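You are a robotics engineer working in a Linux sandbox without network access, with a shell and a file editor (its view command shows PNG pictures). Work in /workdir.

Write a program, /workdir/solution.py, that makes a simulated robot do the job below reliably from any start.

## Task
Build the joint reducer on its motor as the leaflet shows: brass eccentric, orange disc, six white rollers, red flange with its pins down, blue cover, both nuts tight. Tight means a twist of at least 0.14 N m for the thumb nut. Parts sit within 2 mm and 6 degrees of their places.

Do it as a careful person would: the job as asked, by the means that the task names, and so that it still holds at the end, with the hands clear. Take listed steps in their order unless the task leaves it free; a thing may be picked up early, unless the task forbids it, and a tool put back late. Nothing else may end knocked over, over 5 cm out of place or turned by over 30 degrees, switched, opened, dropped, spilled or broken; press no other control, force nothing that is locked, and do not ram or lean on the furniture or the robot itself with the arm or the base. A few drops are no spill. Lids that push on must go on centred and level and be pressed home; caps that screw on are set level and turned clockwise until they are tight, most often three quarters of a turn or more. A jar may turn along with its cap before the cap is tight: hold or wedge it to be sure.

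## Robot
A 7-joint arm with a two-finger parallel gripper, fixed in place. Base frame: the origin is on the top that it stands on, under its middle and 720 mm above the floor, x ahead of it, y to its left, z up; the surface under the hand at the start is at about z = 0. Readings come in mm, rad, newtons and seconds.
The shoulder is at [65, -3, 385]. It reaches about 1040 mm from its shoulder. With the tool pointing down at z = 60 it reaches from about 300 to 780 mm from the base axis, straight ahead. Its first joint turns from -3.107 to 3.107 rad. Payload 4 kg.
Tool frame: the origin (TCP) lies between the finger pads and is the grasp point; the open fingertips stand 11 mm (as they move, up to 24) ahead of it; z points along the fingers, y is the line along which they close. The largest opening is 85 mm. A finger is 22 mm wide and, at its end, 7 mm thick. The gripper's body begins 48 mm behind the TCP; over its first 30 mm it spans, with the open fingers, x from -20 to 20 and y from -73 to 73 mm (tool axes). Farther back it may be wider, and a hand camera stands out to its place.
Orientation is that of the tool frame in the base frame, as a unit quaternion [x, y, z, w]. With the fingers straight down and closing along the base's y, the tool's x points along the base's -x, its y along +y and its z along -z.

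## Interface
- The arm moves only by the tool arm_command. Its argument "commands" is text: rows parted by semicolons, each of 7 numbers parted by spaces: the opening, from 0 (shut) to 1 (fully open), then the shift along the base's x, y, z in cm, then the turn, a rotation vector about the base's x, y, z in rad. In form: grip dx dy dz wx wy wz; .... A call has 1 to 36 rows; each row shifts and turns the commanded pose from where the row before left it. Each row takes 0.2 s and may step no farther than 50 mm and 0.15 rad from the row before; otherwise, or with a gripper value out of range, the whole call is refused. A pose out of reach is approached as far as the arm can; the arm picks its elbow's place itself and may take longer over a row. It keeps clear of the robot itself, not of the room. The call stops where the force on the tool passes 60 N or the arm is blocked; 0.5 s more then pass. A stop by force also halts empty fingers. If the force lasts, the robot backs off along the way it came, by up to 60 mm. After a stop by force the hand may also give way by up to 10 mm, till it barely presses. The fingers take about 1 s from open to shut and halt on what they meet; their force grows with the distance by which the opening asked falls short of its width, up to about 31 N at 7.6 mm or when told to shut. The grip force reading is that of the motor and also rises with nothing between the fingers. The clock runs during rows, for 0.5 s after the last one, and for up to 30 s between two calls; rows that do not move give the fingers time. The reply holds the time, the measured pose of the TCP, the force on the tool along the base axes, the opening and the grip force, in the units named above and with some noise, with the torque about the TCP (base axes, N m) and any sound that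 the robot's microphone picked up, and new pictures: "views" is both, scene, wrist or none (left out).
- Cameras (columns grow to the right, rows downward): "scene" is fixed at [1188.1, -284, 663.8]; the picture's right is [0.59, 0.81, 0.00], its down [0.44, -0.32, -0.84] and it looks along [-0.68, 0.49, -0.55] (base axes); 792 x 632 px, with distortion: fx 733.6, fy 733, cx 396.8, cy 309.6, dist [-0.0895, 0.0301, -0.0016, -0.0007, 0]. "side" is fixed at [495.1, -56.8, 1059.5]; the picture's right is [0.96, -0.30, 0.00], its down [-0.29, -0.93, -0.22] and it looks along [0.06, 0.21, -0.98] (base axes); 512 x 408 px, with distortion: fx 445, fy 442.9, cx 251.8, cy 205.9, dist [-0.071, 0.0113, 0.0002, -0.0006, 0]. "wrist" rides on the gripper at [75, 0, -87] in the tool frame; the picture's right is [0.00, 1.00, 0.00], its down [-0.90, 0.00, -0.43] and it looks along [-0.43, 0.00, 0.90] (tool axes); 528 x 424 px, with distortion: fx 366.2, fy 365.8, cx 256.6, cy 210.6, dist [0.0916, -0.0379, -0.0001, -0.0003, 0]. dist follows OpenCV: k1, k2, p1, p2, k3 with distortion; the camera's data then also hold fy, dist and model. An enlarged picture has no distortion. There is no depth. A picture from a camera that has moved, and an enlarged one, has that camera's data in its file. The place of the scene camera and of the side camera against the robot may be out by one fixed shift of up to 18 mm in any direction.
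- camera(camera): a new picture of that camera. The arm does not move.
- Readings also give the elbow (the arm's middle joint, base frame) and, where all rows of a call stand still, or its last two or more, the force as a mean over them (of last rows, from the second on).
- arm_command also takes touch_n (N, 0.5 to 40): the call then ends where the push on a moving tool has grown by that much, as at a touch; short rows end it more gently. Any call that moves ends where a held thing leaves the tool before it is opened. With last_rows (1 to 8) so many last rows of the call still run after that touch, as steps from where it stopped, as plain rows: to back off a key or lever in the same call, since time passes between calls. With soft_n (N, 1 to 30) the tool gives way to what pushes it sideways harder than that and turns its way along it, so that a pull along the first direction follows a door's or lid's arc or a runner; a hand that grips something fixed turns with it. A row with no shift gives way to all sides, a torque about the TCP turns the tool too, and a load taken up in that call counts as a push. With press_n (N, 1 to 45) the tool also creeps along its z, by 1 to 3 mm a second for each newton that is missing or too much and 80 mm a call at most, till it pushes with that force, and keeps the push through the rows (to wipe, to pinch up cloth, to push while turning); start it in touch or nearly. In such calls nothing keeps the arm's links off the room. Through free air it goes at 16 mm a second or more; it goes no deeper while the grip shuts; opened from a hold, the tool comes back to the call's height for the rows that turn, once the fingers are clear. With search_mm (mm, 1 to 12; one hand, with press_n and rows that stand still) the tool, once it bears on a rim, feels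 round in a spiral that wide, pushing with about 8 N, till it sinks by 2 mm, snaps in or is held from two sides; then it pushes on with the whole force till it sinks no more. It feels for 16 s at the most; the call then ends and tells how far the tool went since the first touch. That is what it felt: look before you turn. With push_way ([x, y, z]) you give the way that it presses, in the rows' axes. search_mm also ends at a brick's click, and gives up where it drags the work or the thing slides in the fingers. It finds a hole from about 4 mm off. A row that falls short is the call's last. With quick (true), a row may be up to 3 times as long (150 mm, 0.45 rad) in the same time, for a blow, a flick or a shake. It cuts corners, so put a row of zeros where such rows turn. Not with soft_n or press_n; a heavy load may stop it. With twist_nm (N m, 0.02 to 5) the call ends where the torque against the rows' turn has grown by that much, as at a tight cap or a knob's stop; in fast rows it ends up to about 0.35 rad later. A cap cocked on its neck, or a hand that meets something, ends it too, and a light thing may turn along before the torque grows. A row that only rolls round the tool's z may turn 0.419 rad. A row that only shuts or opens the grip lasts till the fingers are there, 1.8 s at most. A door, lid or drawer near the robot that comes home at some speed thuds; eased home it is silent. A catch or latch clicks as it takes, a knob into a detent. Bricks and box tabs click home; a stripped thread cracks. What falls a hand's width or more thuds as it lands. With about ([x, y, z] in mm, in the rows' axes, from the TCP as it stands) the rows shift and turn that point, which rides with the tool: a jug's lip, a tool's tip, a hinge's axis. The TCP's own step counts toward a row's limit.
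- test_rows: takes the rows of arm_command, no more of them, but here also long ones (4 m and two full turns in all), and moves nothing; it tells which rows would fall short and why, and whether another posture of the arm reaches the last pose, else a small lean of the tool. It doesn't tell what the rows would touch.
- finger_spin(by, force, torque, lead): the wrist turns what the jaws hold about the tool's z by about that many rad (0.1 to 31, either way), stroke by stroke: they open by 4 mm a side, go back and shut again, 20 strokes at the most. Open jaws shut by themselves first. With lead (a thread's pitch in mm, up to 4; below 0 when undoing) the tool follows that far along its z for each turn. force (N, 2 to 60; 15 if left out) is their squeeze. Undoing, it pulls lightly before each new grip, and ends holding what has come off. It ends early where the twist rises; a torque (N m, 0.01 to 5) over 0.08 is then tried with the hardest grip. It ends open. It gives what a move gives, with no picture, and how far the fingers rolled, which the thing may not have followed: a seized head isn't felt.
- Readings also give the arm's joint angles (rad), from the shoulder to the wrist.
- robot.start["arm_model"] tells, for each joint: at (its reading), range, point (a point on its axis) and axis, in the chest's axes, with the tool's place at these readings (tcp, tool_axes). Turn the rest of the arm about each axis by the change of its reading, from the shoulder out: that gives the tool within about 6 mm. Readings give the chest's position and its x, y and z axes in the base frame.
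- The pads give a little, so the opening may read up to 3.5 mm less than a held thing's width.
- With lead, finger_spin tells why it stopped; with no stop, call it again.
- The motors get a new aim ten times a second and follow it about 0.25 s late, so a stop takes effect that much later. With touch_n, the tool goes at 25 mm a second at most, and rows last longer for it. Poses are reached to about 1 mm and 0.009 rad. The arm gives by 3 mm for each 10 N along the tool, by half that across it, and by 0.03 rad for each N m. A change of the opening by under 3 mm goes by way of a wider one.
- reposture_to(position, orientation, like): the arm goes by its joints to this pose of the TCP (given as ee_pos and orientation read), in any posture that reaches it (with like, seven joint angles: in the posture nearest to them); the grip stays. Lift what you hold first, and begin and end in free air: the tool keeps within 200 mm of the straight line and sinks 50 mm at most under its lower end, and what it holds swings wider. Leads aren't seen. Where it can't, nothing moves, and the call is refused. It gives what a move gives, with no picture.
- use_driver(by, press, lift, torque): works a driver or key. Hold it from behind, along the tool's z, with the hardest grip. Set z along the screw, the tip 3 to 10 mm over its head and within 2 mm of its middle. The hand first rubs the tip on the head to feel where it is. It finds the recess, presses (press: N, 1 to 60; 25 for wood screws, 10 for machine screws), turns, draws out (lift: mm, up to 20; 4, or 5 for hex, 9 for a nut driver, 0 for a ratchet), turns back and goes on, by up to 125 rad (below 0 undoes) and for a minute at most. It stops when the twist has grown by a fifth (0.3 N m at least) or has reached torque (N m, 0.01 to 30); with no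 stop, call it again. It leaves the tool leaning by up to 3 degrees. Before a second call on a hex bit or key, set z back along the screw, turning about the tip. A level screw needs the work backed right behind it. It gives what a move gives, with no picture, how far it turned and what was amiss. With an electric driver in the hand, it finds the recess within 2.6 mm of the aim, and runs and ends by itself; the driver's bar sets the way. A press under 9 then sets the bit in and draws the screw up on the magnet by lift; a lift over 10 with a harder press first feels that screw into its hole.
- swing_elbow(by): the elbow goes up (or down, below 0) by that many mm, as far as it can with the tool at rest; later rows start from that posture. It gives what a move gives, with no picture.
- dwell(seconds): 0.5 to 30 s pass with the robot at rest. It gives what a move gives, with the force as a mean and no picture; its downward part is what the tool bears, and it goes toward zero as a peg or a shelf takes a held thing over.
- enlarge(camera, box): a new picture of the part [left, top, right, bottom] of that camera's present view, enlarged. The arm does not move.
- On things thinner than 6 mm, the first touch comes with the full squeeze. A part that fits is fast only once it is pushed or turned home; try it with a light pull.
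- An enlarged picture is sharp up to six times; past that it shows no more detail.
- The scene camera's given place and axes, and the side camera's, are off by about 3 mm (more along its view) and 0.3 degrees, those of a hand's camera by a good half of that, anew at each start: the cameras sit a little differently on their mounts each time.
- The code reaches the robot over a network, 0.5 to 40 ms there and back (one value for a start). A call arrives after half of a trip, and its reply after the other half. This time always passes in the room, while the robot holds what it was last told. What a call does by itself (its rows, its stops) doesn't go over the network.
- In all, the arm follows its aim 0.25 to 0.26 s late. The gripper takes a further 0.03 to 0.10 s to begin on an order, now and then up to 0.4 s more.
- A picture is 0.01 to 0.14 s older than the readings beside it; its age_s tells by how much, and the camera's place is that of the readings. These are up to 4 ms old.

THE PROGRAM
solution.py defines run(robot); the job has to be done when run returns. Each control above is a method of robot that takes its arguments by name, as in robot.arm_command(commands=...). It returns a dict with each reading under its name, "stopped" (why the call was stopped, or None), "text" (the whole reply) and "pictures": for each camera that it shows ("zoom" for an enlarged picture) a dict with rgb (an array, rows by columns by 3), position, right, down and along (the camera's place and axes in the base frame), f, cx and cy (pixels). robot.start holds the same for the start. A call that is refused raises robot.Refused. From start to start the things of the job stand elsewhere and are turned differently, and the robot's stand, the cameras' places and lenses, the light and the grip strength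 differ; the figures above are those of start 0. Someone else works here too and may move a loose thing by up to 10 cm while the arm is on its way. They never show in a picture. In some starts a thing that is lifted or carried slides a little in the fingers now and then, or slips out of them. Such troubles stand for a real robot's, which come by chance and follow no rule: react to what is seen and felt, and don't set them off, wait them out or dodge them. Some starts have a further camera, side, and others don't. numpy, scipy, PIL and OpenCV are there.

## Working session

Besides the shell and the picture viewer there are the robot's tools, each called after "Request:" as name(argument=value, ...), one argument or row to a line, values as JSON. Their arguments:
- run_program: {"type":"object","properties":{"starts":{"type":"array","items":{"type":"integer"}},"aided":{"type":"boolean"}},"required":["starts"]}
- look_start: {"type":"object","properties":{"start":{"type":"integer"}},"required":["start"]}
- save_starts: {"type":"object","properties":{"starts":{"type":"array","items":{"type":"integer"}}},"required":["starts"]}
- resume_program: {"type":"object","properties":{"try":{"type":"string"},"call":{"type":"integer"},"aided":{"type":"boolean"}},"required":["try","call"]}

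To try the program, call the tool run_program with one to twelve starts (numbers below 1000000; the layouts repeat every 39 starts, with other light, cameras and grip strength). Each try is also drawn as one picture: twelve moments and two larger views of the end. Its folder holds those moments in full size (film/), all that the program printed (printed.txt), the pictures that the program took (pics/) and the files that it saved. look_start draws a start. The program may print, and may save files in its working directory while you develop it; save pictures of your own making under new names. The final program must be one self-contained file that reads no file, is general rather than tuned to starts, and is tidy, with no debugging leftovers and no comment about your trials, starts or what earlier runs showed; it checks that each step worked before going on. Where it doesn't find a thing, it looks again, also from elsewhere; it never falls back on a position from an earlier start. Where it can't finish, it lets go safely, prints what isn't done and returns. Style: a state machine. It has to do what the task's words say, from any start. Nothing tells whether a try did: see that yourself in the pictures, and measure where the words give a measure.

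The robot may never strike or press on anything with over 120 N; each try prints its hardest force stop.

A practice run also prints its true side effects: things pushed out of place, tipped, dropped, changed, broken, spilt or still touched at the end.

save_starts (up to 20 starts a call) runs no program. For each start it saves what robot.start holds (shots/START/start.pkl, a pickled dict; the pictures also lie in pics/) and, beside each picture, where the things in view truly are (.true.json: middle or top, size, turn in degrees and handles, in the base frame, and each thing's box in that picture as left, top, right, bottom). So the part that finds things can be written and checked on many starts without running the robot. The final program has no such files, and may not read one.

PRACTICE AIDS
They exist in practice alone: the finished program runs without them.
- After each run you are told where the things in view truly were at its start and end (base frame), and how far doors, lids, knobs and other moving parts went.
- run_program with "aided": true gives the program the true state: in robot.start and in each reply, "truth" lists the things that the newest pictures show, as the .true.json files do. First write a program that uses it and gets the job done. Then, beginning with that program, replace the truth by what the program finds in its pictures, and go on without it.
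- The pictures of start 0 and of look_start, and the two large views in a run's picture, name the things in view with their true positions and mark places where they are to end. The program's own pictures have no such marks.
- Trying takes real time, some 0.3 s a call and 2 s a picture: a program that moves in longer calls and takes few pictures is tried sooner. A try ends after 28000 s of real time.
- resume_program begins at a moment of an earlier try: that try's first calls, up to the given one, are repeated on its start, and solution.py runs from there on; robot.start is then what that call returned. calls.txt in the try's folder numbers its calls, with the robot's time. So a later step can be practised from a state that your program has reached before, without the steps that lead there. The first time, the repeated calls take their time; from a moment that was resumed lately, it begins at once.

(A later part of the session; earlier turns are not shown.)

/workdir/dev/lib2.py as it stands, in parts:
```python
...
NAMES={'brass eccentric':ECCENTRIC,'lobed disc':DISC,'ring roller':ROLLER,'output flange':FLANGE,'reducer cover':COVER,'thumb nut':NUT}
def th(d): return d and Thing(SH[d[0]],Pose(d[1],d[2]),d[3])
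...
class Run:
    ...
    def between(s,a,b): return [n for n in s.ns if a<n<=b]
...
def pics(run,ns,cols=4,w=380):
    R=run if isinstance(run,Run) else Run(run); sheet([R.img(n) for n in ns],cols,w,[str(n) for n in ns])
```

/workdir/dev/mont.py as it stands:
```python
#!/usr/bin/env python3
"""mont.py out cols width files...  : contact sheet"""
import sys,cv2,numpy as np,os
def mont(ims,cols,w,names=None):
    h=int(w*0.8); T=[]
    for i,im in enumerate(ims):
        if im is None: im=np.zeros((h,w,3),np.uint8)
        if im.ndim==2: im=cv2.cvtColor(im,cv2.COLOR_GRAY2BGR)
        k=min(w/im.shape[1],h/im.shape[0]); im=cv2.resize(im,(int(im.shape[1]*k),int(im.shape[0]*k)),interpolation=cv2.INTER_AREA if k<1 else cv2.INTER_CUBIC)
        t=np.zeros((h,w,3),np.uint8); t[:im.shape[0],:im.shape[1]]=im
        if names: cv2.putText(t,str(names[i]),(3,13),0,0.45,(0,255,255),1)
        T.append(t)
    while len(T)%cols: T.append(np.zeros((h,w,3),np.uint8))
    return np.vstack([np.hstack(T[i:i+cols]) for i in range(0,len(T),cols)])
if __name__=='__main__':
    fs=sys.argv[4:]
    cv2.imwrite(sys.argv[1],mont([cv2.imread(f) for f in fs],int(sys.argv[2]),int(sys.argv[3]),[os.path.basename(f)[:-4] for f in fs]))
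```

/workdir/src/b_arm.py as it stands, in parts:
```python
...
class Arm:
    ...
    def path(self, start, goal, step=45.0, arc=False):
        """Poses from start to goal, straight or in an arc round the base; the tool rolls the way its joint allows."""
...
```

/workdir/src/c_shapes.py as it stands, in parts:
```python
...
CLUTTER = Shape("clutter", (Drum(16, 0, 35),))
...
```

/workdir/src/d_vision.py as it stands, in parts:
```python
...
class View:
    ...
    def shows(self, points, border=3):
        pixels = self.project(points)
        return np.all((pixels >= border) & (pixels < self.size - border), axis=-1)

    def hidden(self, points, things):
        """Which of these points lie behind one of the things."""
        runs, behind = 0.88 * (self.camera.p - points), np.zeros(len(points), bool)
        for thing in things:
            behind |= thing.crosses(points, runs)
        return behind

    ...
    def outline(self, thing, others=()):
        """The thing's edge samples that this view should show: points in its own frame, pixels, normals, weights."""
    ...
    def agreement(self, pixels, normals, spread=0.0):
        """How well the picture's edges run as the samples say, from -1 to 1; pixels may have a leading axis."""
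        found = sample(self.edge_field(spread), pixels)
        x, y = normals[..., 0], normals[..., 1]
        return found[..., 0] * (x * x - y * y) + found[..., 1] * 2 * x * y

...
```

Request:
run_program(
  starts=[408,409,410,411,412,413],
  aided=true,
)

```text
start 408: the program ran to its end; ended at 1225 s after 589 calls; force stops 0; side effects: none; picture: runs/037_start408/film.png
truly, at the start (base frame, mm): brass eccentric middle [525.0, 405.0, 6.0], turned 109.0 degrees; lobed disc middle [764.0, 213.0, 22.0], turned 22.0 degrees; ring roller middle [598.0, 102.0, 10.0], turned -174.0 degrees; ring roller middle [463.0, 115.0, 10.0], turned 86.0 degrees; ring roller middle [665.0, 361.0, 10.0], turned 40.0 degrees; ring roller middle [494.0, 77.0, 10.0], turned 0.0 degrees; ring roller middle [420.0, 306.0, 19.0], turned 159.0 degrees; ring roller middle [685.0, 163.0, 10.0], turned 76.0 degrees; output flange middle [944.0, 176.0, 20.0], turned 138.0 degrees; reducer cover middle [904.0, 332.0, 9.0], turned -22.0 degrees; thumb nut middle [544.0, 312.0, 13.0], turned 131.0 degrees; thumb nut middle [716.0, 302.0, 13.0], turned 5.0 degrees; peg holder middle [443.0, 289.0, 8.0], turned 9.0 degrees; power connector middle [295.0, 240.0, 11.0], turned -5.0 degrees; plug-in relay middle [245.0, 310.0, 17.0], turned 6.0 degrees; motor connector middle [240.0, 225.0, 11.0], turned 3.0 degrees
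truly, at the end (base frame, mm): brass eccentric middle [628.0, 255.0, 78.0], turned -4.0 degrees; lobed disc middle [628.0, 256.0, 77.0], turned -138.0 degrees; ring roller middle [642.0, 227.0, 82.0], turned 112.0 degrees; ring roller middle [658.0, 255.0, 82.0], turned 72.0 degrees; ring roller middle [592.0, 255.0, 82.0], turned 176.0 degrees; ring roller middle [608.0, 284.0, 82.0], turned 3.0 degrees; ring roller middle [642.0, 284.0, 82.0], turned -155.0 degrees; ring roller middle [608.0, 226.0, 82.0], turned -105.0 degrees; output flange middle [625.0, 255.0, 95.0], turned -141.0 degrees; reducer cover middle [625.0, 255.0, 101.0], turned 61.0 degrees; thumb nut middle [592.0, 255.0, 111.0], turned 92.0 degrees; thumb nut middle [658.0, 255.0, 111.0], turned -40.0 degrees; disc holder middle [769.0, 182.0, 11.0], turned 7.0 degrees; peg holder middle [443.0, 289.0, 8.0], turned 9.0 degrees; reducer leaflet middle [688.0, 548.0, 133.0], turned 5.0 degrees
The reducer is built.
calls 589 cpu 117 0:make_room:t get at the eccentric 0:make_room:t get at the eccentric 1:make_room:cannot get at the disc 1:inspect:isc where one was seen 1:inspect:isc where one was seen 4:pick:ped out of the fingers 7:pick:did not get the roller 7:inspect:ler where one was seen

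start 409: the program ran to its end; ended at 1306 s after 615 calls; force stops 0; side effects: none; picture: runs/037_start409/film.png
truly, at the start (base frame, mm): brass eccentric middle [651.0, 336.0, 6.0], turned 150.0 degrees; lobed disc middle [735.0, 361.0, 22.0], turned 10.0 degrees; ring roller middle [621.0, 118.0, 10.0], turned 123.0 degrees; ring roller middle [318.0, 325.0, 10.0], turned 148.0 degrees; ring roller middle [285.0, 304.0, 10.0], turned 87.0 degrees; ring roller middle [588.0, 349.0, 10.0], turned -143.0 degrees; ring roller middle [322.0, 286.0, 10.0], turned 96.0 degrees; ring roller middle [531.0, 124.0, 10.0], turned -150.0 degrees; output flange middle [455.0, 366.0, 20.0], turned 86.0 degrees; reducer cover middle [788.0, 497.0, 9.0], turned -76.0 degrees; thumb nut middle [628.0, 191.0, 13.0], turned -119.0 degrees; thumb nut middle [413.0, 226.0, 22.0], turned -21.0 degrees; peg holder middle [403.0, 144.0, 8.0], turned 32.0 degrees
truly, at the end (base frame, mm): brass eccentric middle [577.0, 255.0, 78.0], turned 3.0 degrees; lobed disc middle [575.0, 255.0, 77.0], turned 3.0 degrees; ring roller middle [558.0, 226.0, 82.0], turned 17.0 degrees; ring roller middle [608.0, 255.0, 82.0], turned 174.0 degrees; ring roller middle [558.0, 284.0, 82.0], turned -167.0 degrees; ring roller middle [542.0, 256.0, 82.0], turned 68.0 degrees; ring roller middle [592.0, 226.0, 82.0], turned 21.0 degrees; ring roller middle [591.0, 284.0, 82.0], turned -89.0 degrees; output flange middle [575.0, 255.0, 95.0], turned 7.0 degrees; reducer cover middle [575.0, 256.0, 101.0], turned -180.0 degrees; thumb nut middle [542.0, 255.0, 111.0], turned 118.0 degrees; thumb nut middle [608.0, 255.0, 111.0], turned -63.0 degrees; disc holder middle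 [733.0, 330.0, 11.0], turned -5.0 degrees; peg holder middle [403.0, 144.0, 8.0], turned 32.0 degrees; reducer leaflet middle [490.0, 577.0, 133.0], turned 1.0 degrees
The reducer is built.
calls 615 cpu 186 0:inspect:get a view of the part 3:make_room:nnot get at the roller 6:make_room:nnot get at the roller 6:make_room:nnot get at the roller 6:make_room:nnot get at the roller 6:inspect:ler where one was seen 6:inspect:ler where one was seen 9:inspect:get a view of the part

start 410: the program ran to its end; ended at 1193 s after 573 calls; force stops 0; side effects: none; picture: runs/037_start410/film.png
truly, at the start (base frame, mm): brass eccentric middle [640.0, -184.0, 6.0], turned -117.0 degrees; lobed disc middle [493.0, -164.0, 22.0], turned -6.0 degrees; ring roller middle [392.0, 41.0, 10.0], turned -139.0 degrees; ring roller middle [435.0, 123.0, 10.0], turned 150.0 degrees; ring roller middle [205.0, 140.0, 10.0], turned -30.0 degrees; ring roller middle [315.0, -173.0, 10.0], turned 37.0 degrees; ring roller middle [241.0, -152.0, 10.0], turned 11.0 degrees; ring roller middle [555.0, 19.0, 10.0], turned 37.0 degrees; output flange middle [472.0, 37.0, 20.0], turned -176.0 degrees; reducer cover middle [697.0, -246.0, 9.0], turned 131.0 degrees; thumb nut middle [353.0, 234.0, 13.0], turned -125.0 degrees; thumb nut middle [146.0, 132.0, 13.0], turned -100.0 degrees; disc holder middle [483.0, -194.0, 11.0], turned -21.0 degrees
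truly, at the end (base frame, mm): brass eccentric middle [412.0, -51.0, 78.0], turned -41.0 degrees; lobed disc middle [412.0, -53.0, 77.0], turned 97.0 degrees; ring roller middle [387.0, -26.0, 82.0], turned -78.0 degrees; ring roller middle [402.0, -81.0, 82.0], turned -118.0 degrees; ring roller middle [434.0, -73.0, 82.0], turned 16.0 degrees; ring roller middle [378.0, -58.0, 82.0], turned -113.0 degrees; ring roller middle [419.0, -18.0, 82.0], turned 57.0 degrees; ring roller middle [442.0, -41.0, 82.0], turned 97.0 degrees; output flange middle [410.0, -50.0, 95.0], turned 91.0 degrees; reducer cover middle [410.0, -50.0, 101.0], turned 15.0 degrees; thumb nut middle [387.0, -26.0, 111.0], turned 167.0 degrees; thumb nut middle [433.0, -73.0, 111.0], turned -96.0 degrees; disc holder middle [483.0, -194.0, 11.0], turned -21.0 degrees; reducer leaflet middle [591.0, 221.0, 133.0], turned -45.0 degrees; peg holder middle [301.0, 74.0, 8.0], turned -45.0 degrees
The reducer is built.
calls 573 cpu 136 0:make_room:t get at the eccentric 4:make_room:nnot get at the roller 4:pick:the roller has moved 7:inspect:ler where one was seen 7:inspect:ler where one was seen 7:inspect:ler where one was seen 7:inspect:ler where one was seen 7:pick:the roller has moved

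start 411: the program ran to its end; ended at 1183 s after 627 calls; force stops 0; side effects: none; picture: runs/037_start411/film.png
truly, at the start (base frame, mm): brass eccentric middle [539.0, 110.0, 6.0], turned 33.0 degrees; lobed disc middle [643.0, 260.0, 22.0], turned 1.0 degrees; ring roller middle [212.0, 230.0, 10.0], turned 66.0 degrees; ring roller middle [417.0, 310.0, 10.0], turned 144.0 degrees; ring roller middle [382.0, 103.0, 10.0], turned -44.0 degrees; ring roller middle [455.0, 315.0, 10.0], turned -164.0 degrees; ring roller middle [348.0, 36.0, 10.0], turned 170.0 degrees; ring roller middle [457.0, 282.0, 10.0], turned -177.0 degrees; output flange middle [527.0, 310.0, 20.0], turned 101.0 degrees; reducer cover middle [760.0, 380.0, 9.0], turned -61.0 degrees; thumb nut middle [457.0, 359.0, 13.0], turned 16.0 degrees; thumb nut middle [604.0, 353.0, 13.0], turned 124.0 degrees; peg holder middle [310.0, 215.0, 8.0], turned 0.0 degrees; reducer leaflet middle [453.0, 506.0, 133.0], turned -5.0 degrees; disc holder middle [637.0, 229.0, 11.0], turned -14.0 degrees; power connector middle [145.0, 190.0, 11.0], turned -5.0 degrees
truly, at the end (base frame, mm): brass eccentric middle [477.0, 205.0, 78.0], turned -3.0 degrees; lobed disc middle [477.0, 204.0, 77.0], turned 77.0 degrees; ring roller middle [458.0, 234.0, 82.0], turned -9.0 degrees; ring roller middle [508.0, 205.0, 82.0], turned 160.0 degrees; ring roller middle [458.0, 176.0, 82.0], turned -178.0 degrees; ring roller middle [491.0, 176.0, 82.0], turned -74.0 degrees; ring roller middle [492.0, 234.0, 82.0], turned 110.0 degrees; ring roller middle [442.0, 205.0, 82.0], turned 18.0 degrees; output flange middle [475.0, 205.0, 95.0], turned 2.0 degrees; reducer cover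 middle [475.0, 205.0, 101.0], turned 179.0 degrees; thumb nut middle [442.0, 205.0, 111.0], turned -13.0 degrees; thumb nut middle [508.0, 205.0, 111.0], turned 98.0 degrees; disc holder middle [637.0, 229.0, 11.0], turned -14.0 degrees; peg holder middle [310.0, 215.0, 8.0], turned 0.0 degrees; reducer leaflet middle [453.0, 506.0, 133.0], turned -5.0 degrees
The reducer is built.
calls 627 cpu 112 0:inspect:ric where one was seen 0:pick: not get the eccentric 0:inspect:ric where one was seen

start 412: the program ran to its end; ended at 1335 s after 606 calls; force stops 0; side effects: none; picture: runs/037_start412/film.png
truly, at the start (base frame, mm): brass eccentric middle [578.0, 79.0, 6.0], turned 147.0 degrees; lobed disc middle [856.0, 281.0, 22.0], turned 18.0 degrees; ring roller middle [771.0, 184.0, 10.0], turned -69.0 degrees; ring roller middle [632.0, 324.0, 10.0], turned -122.0 degrees; ring roller middle [805.0, 62.0, 10.0], turned -32.0 degrees; ring roller middle [544.0, 269.0, 10.0], turned 51.0 degrees; ring roller middle [384.0, 237.0, 10.0], turned 173.0 degrees; ring roller middle [787.0, 236.0, 10.0], turned 58.0 degrees; output flange middle [696.0, 49.0, 20.0], turned -50.0 degrees; reducer cover middle [714.0, 336.0, 9.0], turned 172.0 degrees; thumb nut middle [587.0, 282.0, 13.0], turned 75.0 degrees; thumb nut middle [583.0, 347.0, 13.0], turned 122.0 degrees
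truly, at the end (base frame, mm): brass eccentric middle [677.0, 205.0, 78.0], turned -1.0 degrees; lobed disc middle [678.0, 206.0, 77.0], turned -139.0 degrees; ring roller middle [659.0, 177.0, 82.0], turned 141.0 degrees; ring roller middle [708.0, 206.0, 82.0], turned -108.0 degrees; ring roller middle [658.0, 234.0, 82.0], turned -76.0 degrees; ring roller middle [642.0, 205.0, 82.0], turned -85.0 degrees; ring roller middle [692.0, 234.0, 82.0], turned -50.0 degrees; ring roller middle [691.0, 176.0, 82.0], turned 120.0 degrees; output flange middle [675.0, 206.0, 95.0], turned -140.0 degrees; reducer cover middle [675.0, 206.0, 101.0], turned 120.0 degrees; thumb nut middle [708.0, 205.0, 111.0], turned 24.0 degrees; thumb nut middle [642.0, 205.0, 111.0], turned -34.0 degrees; peg holder middle [496.0, 137.0, 8.0], turned -15.0 degrees; disc holder middle [859.0, 250.0, 11.0], turned 3.0 degrees; reducer leaflet middle [687.0, 510.0, 133.0], turned 2.0 degrees
The reducer is built.
calls 606 cpu 244 0:make_room:t get at the eccentric 0:make_room:t get at the eccentric 6:make_room:nnot get at the roller 6:carry:ped out of the fingers 7:make_room:nnot get at the roller 7:inspect:ler where one was seen 11:make_room: cannot get at the nut 11:make_room: cannot get at the nut 11:inspect:nut where one was seen

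start 413: the program ran to its end; ended at 307 s after 215 calls; force stops 0; side effects: none; picture: runs/037_start413/film.png
truly, at the start (base frame, mm): brass eccentric middle [790.0, 302.0, 6.0], turned 151.0 degrees; lobed disc middle [699.0, 323.0, 22.0], turned 12.0 degrees; ring roller middle [612.0, 297.0, 10.0], turned 79.0 degrees; ring roller middle [413.0, 371.0, 10.0], turned 27.0 degrees; ring roller middle [487.0, 396.0, 10.0], turned 166.0 degrees; ring roller middle [524.0, 396.0, 10.0], turned -57.0 degrees; ring roller middle [293.0, 375.0, 10.0], turned 85.0 degrees; ring roller middle [516.0, 327.0, 7.0], turned 7.0 degrees; output flange middle [727.0, 403.0, 20.0], turned -91.0 degrees; reducer cover middle [645.0, 115.0, 9.0], turned 136.0 degrees; thumb nut middle [324.0, 446.0, 13.0], turned 118.0 degrees; thumb nut middle [333.0, 148.0, 13.0], turned -163.0 degrees; peg holder middle [360.0, 265.0, 8.0], turned 0.0 degrees; power connector middle [195.0, 240.0, 11.0], turned -5.0 degrees
truly, at the end (base frame, mm): brass eccentric middle [528.0, 255.0, 78.0], turned -1.0 degrees; lobed disc middle [699.0, 327.0, 23.0], turned 24.0 degrees; ring roller middle [612.0, 297.0, 10.0], turned 79.0 degrees; ring roller middle [413.0, 371.0, 10.0], turned 27.0 degrees; ring roller middle [487.0, 396.0, 10.0], turned 166.0 degrees; ring roller middle [524.0, 396.0, 10.0], turned -57.0 degrees; ring roller middle [293.0, 375.0, 10.0], turned 85.0 degrees; ring roller middle [516.0, 327.0, 7.0], turned 7.0 degrees; output flange middle [601.0, 391.0, 20.0], turned -106.0 degrees; reducer cover middle [645.0, 115.0, 9.0], turned 136.0 degrees; thumb nut middle [324.0, 446.0, 13.0], turned 118.0 degrees; thumb nut middle [333.0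, 148.0, 13.0], turned -163.0 degrees
Not done: disc, roller, roller, roller, roller, roller, roller, flange, cover, nut, nut
calls 188 cpu 80 1:make_room:cannot get at the disc 1:inspect:isc where one was seen 1:inspect:row can; nothing moved 1:inspect:row can; nothing moved 1:inspect:row can; nothing moved 1:inspect:row can; nothing moved 1:inspect:row can; nothing moved 1:inspect:row can; nothing moved 1:inspect:row can; nothing moved 1:inspect:row can; nothing moved 1:inspect:row can; nothing moved 1:inspect:row can; nothing moved 1:
```

```bash
cd /workdir; grep -n "" runs/037_start413/log.txt | sed -n '7,16p;30,78p' | cut -c1-260; grep -H "TWIST\|shaft.*D\|pins" runs/037_*/log.txt | grep -v UNTW
```

```text
7:   FALSE clut[638 110   0] on cove[645 116   9]t0s88
8:   FALSE clut[700 324   0] on disc[700 325  22]t0s90
9:   FALSE clut[721 405   0] on flan[727 404  20]t0s86
10:   FALSE clut[ 115 -112    0] on disc[ 132 -116   28]t91s87
11:   FALSE clut[772 291   0] on ecce[790 303   6]t0s72
12:   FALSE clut[486 397   0] on roll[486 397  11]t0s82
13:   FALSE clut[300 370   0] on roll[293 375   9]t0s80
14:   FALSE clut[523 342   0] on roll[516 328   8]t88s69
15:   FALSE clut[523 308   0] on roll[536 299   8]t95s42
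16:47-47 [0] choose 0s ecce[790 303   6]t0s72
30:   held 70 [-2.3 -0.3 29.8] d [ 0.1 -0.  -0.4] [-0.1  0.9  0. ] s0.73 w22.0 err[-0.1  1.1  0.8] truetilt 1
31:      74 arm_command {'touch_n': 3} p [595.3 392.7  49.1] w 22.0 |  stopped in row 3: the force on the tool changed by as much as was asked; the commanded pose now lies on the row's line, as far along as the tool got
32:67-76 [0] set_down 1s 
33:76-76 [0] choose 0s ecce[790 303   6]t0s75
34:   ident [80] ecce[789 303   6]t0s82 d [-0.8  0.2  0.4] err[-0.9  0.9  0.4] truetilt 0
35:76-81 [0] inspect 0s 
36:81-81 [0] plan 5s 
37:81-81 [0] make_room 0s inspect disc[701 328  17]t20s53 None
38:   ident [83] disc[682 337  20]t36s50 d [-18.8   9.2   2.5] err[-16.9  14.3  -2. ] truetilt 0
39:81-84 [0] inspect 1s 
40:84-84 [0] plan 1s 
41:84-84 [0] make_room 1s drag disc[682 337  20]t36s50 [-45.   0.   0.] lean17
42:      92 arm_command {'push_way': [0, 0, -1], 'press_n': 6} p [682.8 337.9  44.3] w 0.0 | 
43:84-96 [0] drag 0s 
44:   stock + disc[701 330  21]t16s80  - 
45:96-103 [0] search 1s 
46:103-103 [0] choose 0s ecce[789 303   6]t0s82
47:   ident [105] ecce[789 302   6]t0s73 d [-0.2 -0.6  0.3] err[-1.1  0.3  0.3] truetilt 0
48:   stock + disc[697 330  15]t17s67  - disc[701 330  21]t16s80
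49:103-106 [0] inspect 1s 
50:106-106 [0] plan 2s seat=False lean28 m1.42 w18 o27 h[ 9.  -0.  20.9]
51:   held 115 [ 8.4 -0.2 21.4] d [-1.  -0.2  0. ] [ 0.   0.  -0.2] s0.73 w18.0 err[-0.7  0.7  0.6] truetilt 0
52:106-116 [0] pick 0s 
53:   held 118 [ 8.4 -0.2 21.4] d [ 0. -0.  0.] [-0.1  0.1 -0.2] s0.75 w18.0 err[0.  1.4 1. ] truetilt 0
54:      124 arm_command {'touch_n': 3} p [531.4 128.1  29.2] w 18.0 |  stopped in row 3: the force on the tool changed by as much as was asked; the commanded pose now lies on the row's line, as far along as the tool got
55:116-126 [0] set_down 0s 
56:   ident [131, 129] ecce[529 129   6]t0s67 d [ 0.6 -0.8  0.1] err[-0.1  0.8  0.5] truetilt 0
57:126-132 [0] inspect 1s 
58:132-132 [0] plan 1s seat=True lean0 m1.75 w18 o27 h[ 0.   0.  21.9]
59:   held 142 [-0.7 -0.3 21.5] d [-0.9 -0.3 -0.1] [-0.  -0.1  0.3] s0.68 w18.1 err[-0.2  1.2  0.5] truetilt 0
60:132-143 [0] pick 0s 
61:   held 145 [-0.6 -0.3 21.5] d [ 0.  0. -0.] [0.  0.1 0. ] s0.65 w18.1 err[-0.7  1.5  0.7] truetilt 0
62:143-145 [0] carry 0s 
63:145-152 [0] insert 0s [-0.2  0.2  0. ]
64:   verify [-0.4 -0.7  0.9] yaw-0.7 s0.78 [78, 70, 13, 12, 8, -2, -5, -3, -6, -5] err[-0.5  2.   0.9] truetilt 0
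65:152-154 [1] verify 0s 
66:154-154 [1] choose 0s disc[697 330  15]t17s67
67:   ident [161, 159] disc[702 326  20]t23s55 d [ 4.3 -4.8  5. ] err[ 2.7 -1.4 -3.3] truetilt 19
68:154-162 [1] inspect 2s 
69:162-162 [1] plan 2s 
70:162-162 [1] make_room 1s !!! Trouble: the fingers cannot get at the disc
71:162-162 [1] recover 0s 
72:162-162 [1] choose 0s disc[ 132 -116   28]t91s87
73:   ident [166, 164] disc[ 127 -137   23]t43s83 d [ -4.8 -21.6  -5.3] err[-571.9 -464.3   -0.3] truetilt 19
74:162-167 [1] inspect 4s 
75:167-167 [1] plan 3s 
76:167-167 [1] make_room 0s drag disc[ 127 -137   23]t43s83 [ -0. -45.   0.] lean32
77:      175 arm_command {'push_way': [0, 0, -1], 'press_n': 6} p [ 128.5 -142.6   46.3] w 0.5 | 
78:167-178 [1] drag 0s 
runs/037_start408/log.txt:423-423 [8] read_pins 0s 
runs/037_start408/log.txt:   pins 459 21 err -0.3
runs/037_start408/log.txt:   TWIST -8
runs/037_start408/log.txt:457-459 [8] read_pins 0s 
runs/037_start408/log.txt:   shaft 480 D5.9 true 6,8
runs/037_start409/log.txt:   pins 435 50 err -0.3
runs/037_start409/log.txt:   TWIST -7
runs/037_start409/log.txt:432-435 [8] read_pins 0s 
runs/037_start409/log.txt:   shaft 461 D2.7 true 3,7
runs/037_start410/log.txt:   pins 424 76 err 0.5
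runs/037_start410/log.txt:   TWIST 7
runs/037_start410/log.txt:422-424 [8] read_pins 0s 
runs/037_start410/log.txt:   shaft 442 D-2.3 true -2,-8
runs/037_start411/log.txt:   pins 491 66 err 0.7
runs/037_start411/log.txt:   TWIST -8
runs/037_start411/log.txt:489-491 [8] read_pins 0s 
runs/037_start411/log.txt:   shaft 516 D5.3 true 5,7
runs/037_start412/log.txt:   pins 421 58 err -0.5
runs/037_start412/log.txt:   TWIST -8
runs/037_start412/log.txt:419-421 [8] read_pins 0s 
runs/037_start412/log.txt:   shaft 444 D5.1 true 5,8
```

```bash
cd /workdir && grep -n "" runs/037_start413/log.txt | sed -n '17,29p;79,110p' | cut -c1-300; grep -h "stock + " runs/03[0-7]*/log.txt | grep -o "disc\[[^]]*\]t[0-9]*s[0-9]*" | grep -v "t0s\|t180s" | head -50 | tr '\n' ' '
```

```text
17:   ident [49] ecce[789 303   6]t0s75 d [-0.5 -0.1  0.4] err[-0.9  0.8  0.4] truetilt 0
18:47-50 [0] inspect 0s 
19:50-50 [0] plan 6s 
20:50-50 [0] make_room 0s inspect disc[700 325  22]t0s90 None
21:   ident [52] disc[700 328  17]t20s53 d [-0.2  3.1 -4.2] err[ 1.3  4.8 -4.5] truetilt 0
22:50-53 [0] inspect 1s 
23:53-53 [0] plan 5s 
24:53-53 [0] make_room 1s inspect flan[726 404  20]t0s86 None
25:   ident [57, 55] flan[726 404  19]t0s75 d [ 0.4 -0.4 -1.2] err[-0.5  0.8 -1.1] truetilt 0
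26:53-58 [0] inspect 1s 
27:58-58 [0] plan 6s seat=False lean15 m1.75 w22 o31 h[-2.   0.  30.3]
28:   held 66 [-2.4 -0.2 30.3] d [-0.3 -0.2  0.1] [ 0.1 -0.2  0.7] s0.68 w22.0 err[-0.8  1.6 -0.3] truetilt 0
29:58-67 [0] pick 0s 
79:   stock + disc[ -55 -218   28]t90s78  - 
80:178-183 [1] search 1s 
81:183-183 [1] choose 0s disc[ -55 -218   28]t90s78
82:   ident [187, 185] disc[ -52 -215   28]t62s29 d [ 3.4  3.4 -0.2] err[-750.9 -541.5    4.7] truetilt 19
83:183-187 [1] inspect 1s !!! Trouble: there is no disc where one was seen
84:187-187 [1] recover 0s 
85:187-187 [1] choose 0s disc[702 326  20]t23s55
86:187-187 [1] inspect 0s !!! Refused: row 29 steps farther than a row can; nothing moved
87:187-187 [1] recover 0s 
88:187-187 [1] choose 0s disc[702 326  20]t23s55
89:187-187 [1] inspect 0s !!! Refused: row 29 steps farther than a row can; nothing moved
90:187-187 [1] recover 0s 
91:187-187 [1] choose 0s disc[702 326  20]t23s55
92:187-187 [1] inspect 0s !!! Refused: row 29 steps farther than a row can; nothing moved
93:187-187 [1] recover 0s 
94:187-187 [1] choose 0s disc[702 326  20]t23s55
95:187-187 [1] inspect 0s !!! Refused: row 29 steps farther than a row can; nothing moved
96:187-187 [1] recover 0s 
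97:187-187 [1] choose 0s disc[702 326  20]t23s55
98:187-187 [1] inspect 0s !!! Refused: row 29 steps farther than a row can; nothing moved
99:187-187 [1] recover 0s 
100:187-187 [1] choose 0s disc[702 326  20]t23s55
101:187-187 [1] inspect 0s !!! Refused: row 29 steps farther than a row can; nothing moved
102:187-187 [1] recover 0s 
103:187-187 [1] choose 0s disc[702 326  20]t23s55
104:187-187 [1] inspect 0s !!! Refused: row 29 steps farther than a row can; nothing moved
105:187-187 [1] recover 0s 
106:187-187 [1] choose 0s disc[702 326  20]t23s55
107:187-187 [1] inspect 0s !!! Refused: row 29 steps farther than a row can; nothing moved
108:187-187 [1] recover 0s 
109:187-187 [1] choose 0s disc[702 326  20]t23s55
110:187-187 [1] inspect 0s !!! Refused: row 29 steps farther than a row can; nothing moved
disc[ 126 -120   28]t91s85 disc[   6 -169   28]t90s84 disc[ 114 -174   28]t91s87 disc[ 117 -172   28]t91s85 disc[ 174 -161   28]t90s83 disc[ 133 -125   28]t90s84 disc[ 129 -118   28]t90s87 disc[ 140 -161   28]t90s66 disc[  51 -192   25]t98s71 disc[ 103 -209   27]t90s68 disc[  27 -180   28]t91s82 disc[ -20 -290   27]t91s57 disc[ -99 -200   28]t90s80 disc[ -19 -223   25]t55s77 disc[ 130 -115   28]t90s86 disc[  19 -227   27]t68s46 disc[ 142 -165   26]t90s76 disc[  46 -239   28]t91s78 disc[ 129 -120   28]t90s85 disc[ 173 -122   28]t90s86 disc[ 127 -118   28]t90s85 disc[ 142 -207   27]t90s63 disc[402 474  28]t92s87 disc[ 129 -121   28]t91s84 disc[566 428  10]t6s78 disc[ 129 -121   28]t91s84 disc[ 144 -114   28]t90s86 disc[ 144 -114   28]t90s86 disc[ 144 -115   28]t90s86 disc[ 144 -115   28]t90s86 disc[ 136 -122   28]t90s87 disc[ 119 -128   28]t91s88 disc[ 175 -120   28]t90s85 disc[ 222 -119   28]t90s86 disc[ 191 -209   25]t90s69 disc[ 150 -199   21]t51s70 disc[ 150 -199   21]t51s70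 disc[ 181 -115   28]t90s87 disc[ -22 -131   28]t90s89 disc[ 123 -215   28]t90s71 disc[  87 -171   28]t74s84 disc[ 113 -158   28]t91s81 disc[  87 -171   28]t74s84 disc[ 132 -116   28]t91s87 disc[701 330  21]t16s80 disc[697 330  15]t17s67 disc[701 330  21]t16s80 disc[ -55 -218   28]t90s78 
```

```bash
cd /workdir/dev && grep -n "def sheet" -A12 lib.py; python3 -c "
from lib2 import *
R=Run('037_start413'); pics(R,R.between(158,186)[:9],3,420)"
```

```text
19:def sheet(ims,cols,w,names=None,out='my/a.png'): cv2.imwrite('/workdir/'+out,mont(ims,cols,w,names))
20-def run_views(run):
21-    """views of a run by call number"""
22-    fs=sorted(f for f in glob.glob(f'/workdir/runs/{run}/pics/*.png') if not os.path.basename(f).startswith('000'))
23-    fs.sort(key=lambda f:int(os.path.basename(f).split('_')[0]))
24-    recs=pickle.load(open(f'/workdir/runs/{run}/views.pkl','rb'))
25-    class L(dict):
26-        def __missing__(s,n):
27-            k=[r['n'] for r in recs].index(n); r=recs[k]; f=[fs[k]]
28-            v=View({**r['pic'],'rgb':cv2.imread(f[0])[:,:,::-1]},Pose(*r['mount']),[Thing(hand_shape(round(r['width'])),Pose(*r['tool']))]); v.n=n; v.tool=Pose(*r['tool']); v.width=r['width']; s[n]=v; return v
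29-    d=L(); d.off=[]; d.recs=recs; d.ns=[r['n'] for r in recs]; return d
30-RUNS=sorted(os.path.basename(f) for f in glob.glob('/workdir/runs/01[01]_*'))
31-def survey(run):
```

View /workdir/my/a.png

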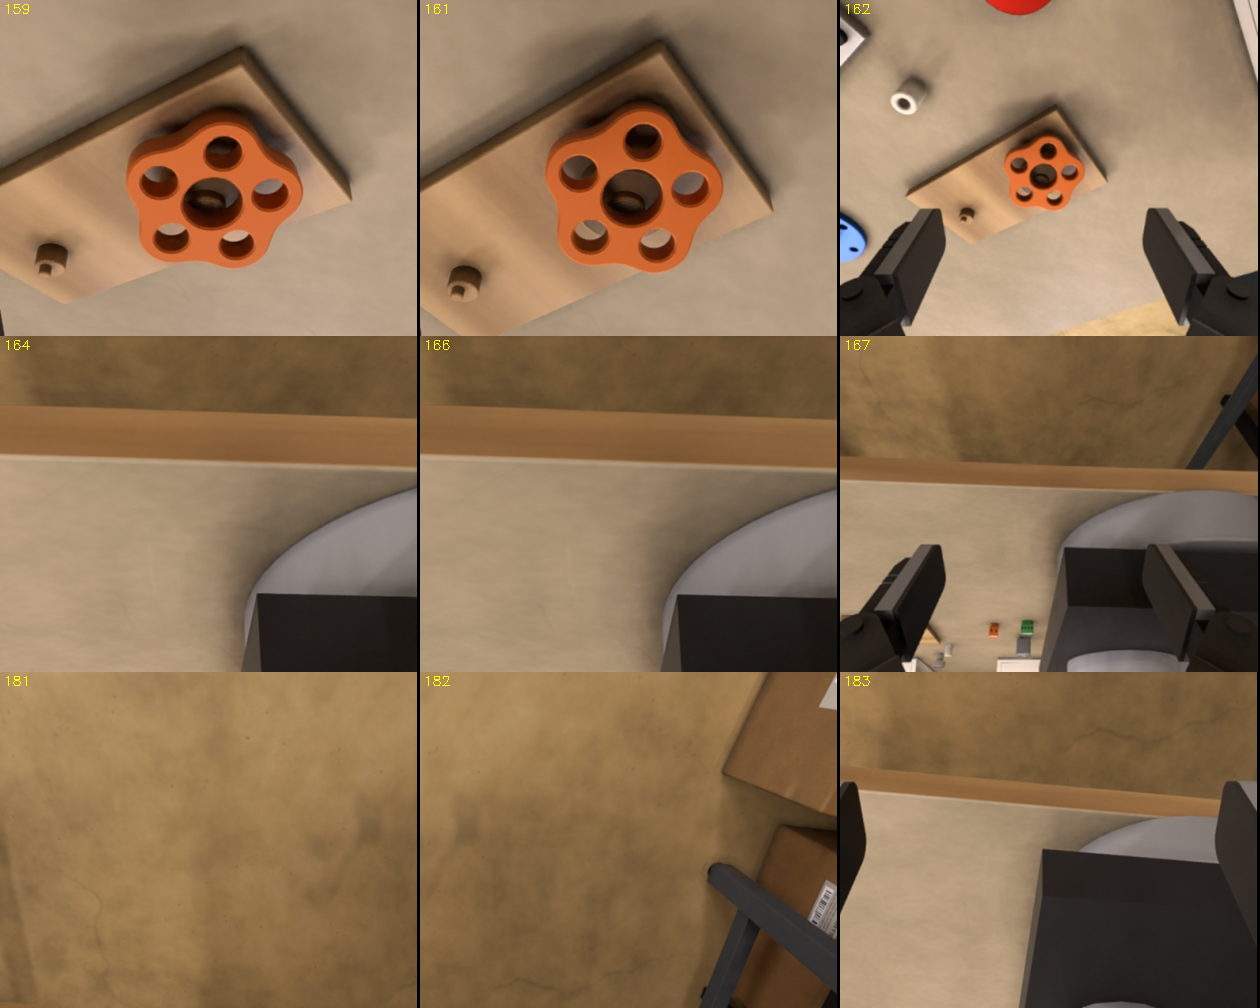

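```bash
cd /workdir/dev && export OMP_NUM_THREADS=1 OPENBLAS_NUM_THREADS=1 && ls -la ../my/*.pkl | awk '$5>1e6{print $5,$9}'; cat t_yaw.py; for r in 022 024 026 027 028 029 030 032; do python3 t_yaw.py $r 2>&1 | cut -c1-150; done | tail -70; ls ../runs/*/pics -d | wc -l
```

```text
1296994 ../my/bench_010_start0.pkl
1296987 ../my/bench_010_start27.pkl
1296994 ../my/bench_011_start10.pkl
1297176 ../my/bench_011_start2.pkl
1296987 ../my/bench_011_start20.pkl
1297351 ../my/bench_011_start24.pkl
1296994 ../my/bench_011_start25.pkl
1296994 ../my/bench_011_start26.pkl
1296994 ../my/bench_011_start3.pkl
1296366 ../my/bench_011_start32.pkl
1297169 ../my/bench_011_start36.pkl
1296997 ../my/bench_011_start5.pkl
1297169 ../my/bench_011_start6.pkl
1297169 ../my/bench_011_start9.pkl
from lib2 import *
for run in sorted(os.path.basename(f) for a in sys.argv[1:] for f in glob.glob(f'/workdir/runs/{a}*')):
    if not os.path.exists(f'/workdir/runs/{run}/views.pkl'): continue
    R=Run(run)
    if len(R.states[-1]['fix'])<2: continue
    m=th(R.states[-1]['fix'][1]); my=round(np.degrees(m.pose.yaw)/15)*15+180; out=[]
    for name,k0,per in (('brass eccentric',0,360),('lobed disc',1,72),('output flange',8,72)):
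        last=None; o=[]
        for r in R.recs:
            st=R.state(r['n']-1)
            if st['done']<k0 or (st['done']==k0 and st['state'] not in('carry','insert','verify')): continue
            for t in r['truth']:
                if t['name']==name:
                    k=(t['yaw']-my+per/2)%per-per/2
                    if last is None or abs(k-last)>.9: o.append(f"{st['done']}{st['state'][:1]}:{k:.0f}"); last=k
        out.append(name.split()[1][:3]+' '+' '.join(o))
    L=open(f'/workdir/runs/{run}/log.txt').read().split('\n')
    ins=[(m.pose.R.T@np.array(l[l.index('s [')+3:-1].split(),float)).round(1).tolist()+['S']*('search_mm' in L[i-1]) for i,l in enumerate(L) if '[1] insert' in l and '!!!' not in l]
    print(run[4:],' | '.join(out),ins)
start251 ecc 0c:1 1v:-5 2a:-4 8a:-3 | dis 1c:0 8v:1 | fla 8c:1 8v:0 [[-0.1, 1.3, -0.1, 'S']]
start257 ecc 0c:-1 1v:2 | dis 1c:0 | fla 8c:-1 8v:-2 [[-0.4, 0.1, 0.3, 'S']]
start262 ecc 0c:0 0v:1 1v:13 2a:12 4v:14 8v:12 | dis 1c:0 4v:1 6v:0 | fla 8c:-2 [[0.1, -0.6, -0.6, 'S']]
start264 ecc 0c:-1 0c:0 1v:-1 | dis 1c:0 | fla 8c:-1 8v:0 [[-0.0, 0.4, -1.8]]
start265 ecc 0c:0 0v:1 1v:3 | dis 1c:0 | fla 8c:-2 [[-0.0, 0.3, 0.3]]
start267 ecc 0c:-1 0v:0 1v:-4 8a:-3 | dis 1c:0 1v:1 8v:0 | fla 8c:-2 8v:-1 [[-0.1, -0.1, -0.7, 'S']]
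start271 ecc 0c:1 1v:2 7v:5 8a:4 | dis 1c:0 | fla 8c:1 [[-0.0, -0.2, 0.8]]
start272 ecc 0c:0 1v:-1 | dis 1c:0 | fla  [[-0.4, 0.5, 0.6]]
start274 ecc 0c:0 0v:1 1v:2 8c:-1 | dis 1c:0 | fla 8c:0 [[0.2, 0.6, 0.9]]
start277 ecc 0c:0 0v:1 1v:2 8c:0 | dis 1c:0 1v:1 6v:0 | fla 8c:1 8v:0 [[0.6, 0.2, -1.0, 'S']]
start281 ecc 0c:0 0v:-1 1v:4 2v:3 8c:2 | dis 1c:0 3v:1 5v:0 | fla 8c:0 [[-0.6, 0.1, 0.2, 'S']]
start284 ecc 0c:-1 1v:0 8c:-11 8c:-10 8c:-9 8c:-1 | dis 1c:0 4v:1 6v:0 8v:1 | fla 8c:0 [[-0.1, 0.1, 0.5]]
start285 ecc 0c:0 1v:2 | dis 1c:0 | fla  [[-0.8, 0.1, 0.1]]
start286 ecc 0c:1 1v:2 | dis 1c:0 | fla 9v:1 [[-0.5, 0.0, 0.4, 'S']]
start287 ecc 0c:0 1v:7 8c:6 | dis 1c:1 6v:0 | fla 8c:0 [[0.3, -0.4, -0.6, 'S']]
start288 ecc 0c:2 0v:1 1v:2 | dis 1c:0 8c:-1 | fla 8c:0 9v:-1 [[-0.4, -0.2, 0.6]]
start292 ecc 0c:1 0v:-1 1v:-2 5v:-1 9v:-2 | dis 1c:0 1v:1 | fla 9v:0 [[-0.4, 0.5, 0.3, 'S']]
start294 ecc 0c:0 1v:-4 | dis 1c:0 | fla 8c:1 8v:0 [[0.5, 0.6, 0.3]]
start302 ecc 0c:-1 0v:2 1v:1 | dis 1c:1 1c:0 | fla 8c:0 [[-0.4, 0.1, -0.2, 'S']]
start305 ecc 0c:1 1v:0 | dis 1c:0 | fla 8c:0 9v:1 [[0.2, 0.2, 0.6]]
start307 ecc 0c:0 0v:-1 1v:6 5v:7 8c:-2 8v:0 | dis 1c:0 1v:1 5v:0 | fla 8c:0 [[0.1, -0.1, 0.0]]
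start308 ecc 0c:1 0v:2 1v:9 8c:8 8c:9 8c:7 | dis 1c:0 6v:-1 8c:0 | fla 8c:0 9v:1 [[0.3, -0.4, 0.6, 'S']]
start309 ecc 0c:-1 0v:0 1v:-3 | dis 1c:0 | fla 8c:0 [[-0.7, 0.7, 0.0]]
start312 ecc 0c:1 | dis 1c:0 | fla 8c:0 [[0.6, 0.1, 0.7]]
start308 ecc 0c:0 0v:3 | dis  | fla  []
start314 ecc 0c:2 1v:4 8c:2 8c:-1 | dis 1c:0 | fla 8v:8 8c:0 [[0.4, -0.5, 0.6]]
start315 ecc  | dis  | fla  []
start317 ecc  | dis  | fla  []
start321 ecc 0c:4 0c:2 | dis  | fla  []
start334 ecc 0c:1 | dis  | fla  []
start308 ecc 0c:1 1v:7 | dis 1c:0 | fla  [[-0.1, -0.5, 0.5, 'S']]
start315 ecc 0c:0 1v:2 8s:1 | dis 1c:0 | fla 8c:0 [[-0.2, -0.2, 0.6]]
start317 ecc 0c:1 1v:-8 | dis 1c:0 3v:1 | fla  [[0.2, 1.4, 0.3, 'S']]
start321 ecc 0c:0 0v:1 8c:2 8v:1 8p:0 | dis 1c:1 1v:0 | fla 8v:-19 8c:0 [[-0.4, 0.4, 0.9]]
start334 ecc 0c:-3 0v:2 1v:7 | dis 1c:-1 1v:1 | fla  [[0.4, -0.6, -1.3, 'S']]
start353 ecc 0c:0 1v:5 8c:1 | dis 1c:0 | fla 8c:0 [[-0.1, -0.1, 0.8]]
start354 ecc 0c:0 1v:8 8c:6 8c:5 8c:3 8c:0 | dis 1c:0 8c:-1 8v:0 | fla 8c:2 8c:1 [[-0.2, -0.2, 0.6]]
start356 ecc 0c:0 0v:1 1v:3 8c:2 | dis 1c:0 | fla 8c:0 [[-0.2, -0.2, 0.2]]
start360 ecc 0c:-11 0v:-9 1v:1 | dis 1c:0 8v:-2 | fla 8c:-5 [[-0.1, 0.1, -0.2, 'S']]
start362 ecc 0c:0 | dis 1c:0 | fla 8c:0 [[-0.7, -0.1, -1.6]]
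start363 ecc 0c:0 1v:1 | dis 1c:0 | fla 8c:0 [[-0.3, 0.3, 0.4]]
start373 ecc 0c:0 1v:3 2v:4 8c:3 8c:0 | dis 1c:0 | fla 8c:0 [[-0.6, 0.0, 0.7]]
start377 ecc 0c:-1 1v:1 | dis 1c:0 | fla 8c:0 [[-0.4, 0.2, 0.2]]
start354 ecc 0c:1 1v:5 8c:1 8c:0 8c:-6 8c:1 8c:-5 8c:1 8c:-4 8c:2 8c:-2 8c:3 8c:-2 8c:2 8c:5 8c:2 8c:-1 8c:2 8c:-4 8c:2 8c:-2 8c:3 8c:-3 8c:1 8c:-6 8c
start360 ecc 0c:-3 0v:-2 1v:-1 8c:4 8c:1 8c:-6 8c:1 8c:-4 8c:1 8c:-6 8c:0 8c:5 8c:0 8c:3 8c:-3 8c:2 8c:-4 8c:0 8c:4 8c:0 8c:2 8c:-2 8c:3 8c:-2 8c:2 8c
start373 ecc 0c:0 1v:3 8c:2 8c:-4 8c:2 8c:-5 8c:1 8c:-5 8c:1 8c:-6 8c:1 8c:-5 8c:2 8c:1 8c:-3 8c:3 8c:2 8c:-4 8c:2 8c:1 8c:-6 8c:-4 8c:3 8c:-3 8c:2 8c
start32 ecc 0c:-2 0v:-1 | dis  | fla  []
start359 ecc 0c:-2 0v:-1 1v:7 9v:2 | dis 1c:0 1v:-1 9v:0 | fla 9v:0 [[-0.3, 0.5, -0.6, 'S']]
start361 ecc 0c:1 1v:-1 | dis 1c:0 | fla 8c:0 [[-0.3, -0.1, 0.7]]
start364 ecc 0c:4 0v:3 1v:5 5v:6 8c:4 8c:0 | dis 1c:-1 1v:0 5v:1 8v:0 | fla 8c:1 8v:0 [[-0.6, -0.4, 0.2]]
start365 ecc 0c:-2 1v:-3 | dis 1c:0 | fla  [[-0.2, 0.4, 0.6]]
start366 ecc 0c:-1 0v:0 1v:5 8c:1 | dis 1c:0 | fla 8c:1 8v:0 [[-0.1, 0.2, -2.1]]
7
```

```bash
cd /workdir/dev && export OMP_NUM_THREADS=1 OPENBLAS_NUM_THREADS=1 && cat > t_spread.py <<'E'
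from lib2 import *
from multiprocessing import Pool
def crosswise(thing,views,others):
    total,length=0.0,8.0
    for view in views:
        _,pixels,normals,weights=view.outline(thing,others)
        if len(pixels):
            support=np.maximum(view.agreement(pixels,normals),0)*weights
            total+=np.linalg.eigvalsh((normals.T*support)@normals)[0]; length+=weights.sum()
    return total/length
def one(run):
    R=Run(run); k=[i for i,s in enumerate(R.states) if s['state']=='survey'][0]; a,b=R.states[k],R.states[k+1]
    V=[R[n] for n in R.between(a['n'],b['n'])]; T=[th(d) for d in b['loose']]; F=[th(d) for d in b['fix']]; out=[]
    truth=[t for v in V for t in v.truth]
    for t in T:
        if t.shape is CLUTTER: continue
        real=any(NAMES.get(x['name']) is t.shape and np.linalg.norm(t.pose.p-x['centre'])<8 for x in truth)
        vs=[v for v in V if v.shows(t.pose.p,12) and not v.hidden(t.pose.p[None],F+v.blinds)[0]]
        out.append(('' if real else '*')+f'{t.shape.name[:2]}{crosswise(t,vs,F)*100:.0f}')
    return run+' '+' '.join(out)
with Pool(2) as p: print(*p.map(one,[os.path.basename(f) for a in sys.argv[1:] for f in sorted(glob.glob(f'/workdir/runs/{a}_*'))]),sep='\n')
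E
python3 t_spread.py 036 037
```

```text
036_start402 co38 di0 *di0 fl31 ec31 nu23 nu25 ro30 ro30 ro23 ro27 ro30 ro28 *ro17
037_start408 co37 di41 *di0 fl36 ec32 nu34 nu30 ro33 ro33 ro35 ro34 ro32 ro33 *ro10
037_start409 co36 di0 *di0 fl35 ec28 nu28 ro32 ro30 ro33 ro31 nu34 ro31 ro29 *ro12
037_start410 co32 di0 fl33 *di0 ec28 nu36 ro30 ro29 ro29 nu19 ro32 ro27 ro28 *ro4 *ro4
037_start411 co39 di33 fl31 ec22 nu25 nu27 ro24 ro24 ro22 ro24 ro25 ro24 *ro7
037_start412 co36 di0 fl36 ec29 nu34 nu29 ro33 ro29 ro31 ro30 ro33 ro31 *ro21
037_start413 co38 di0 fl37 *di0 ec26 nu27 nu33 ro34 ro32 ro31 ro33 ro32 ro25 *ro11 *ro0
```

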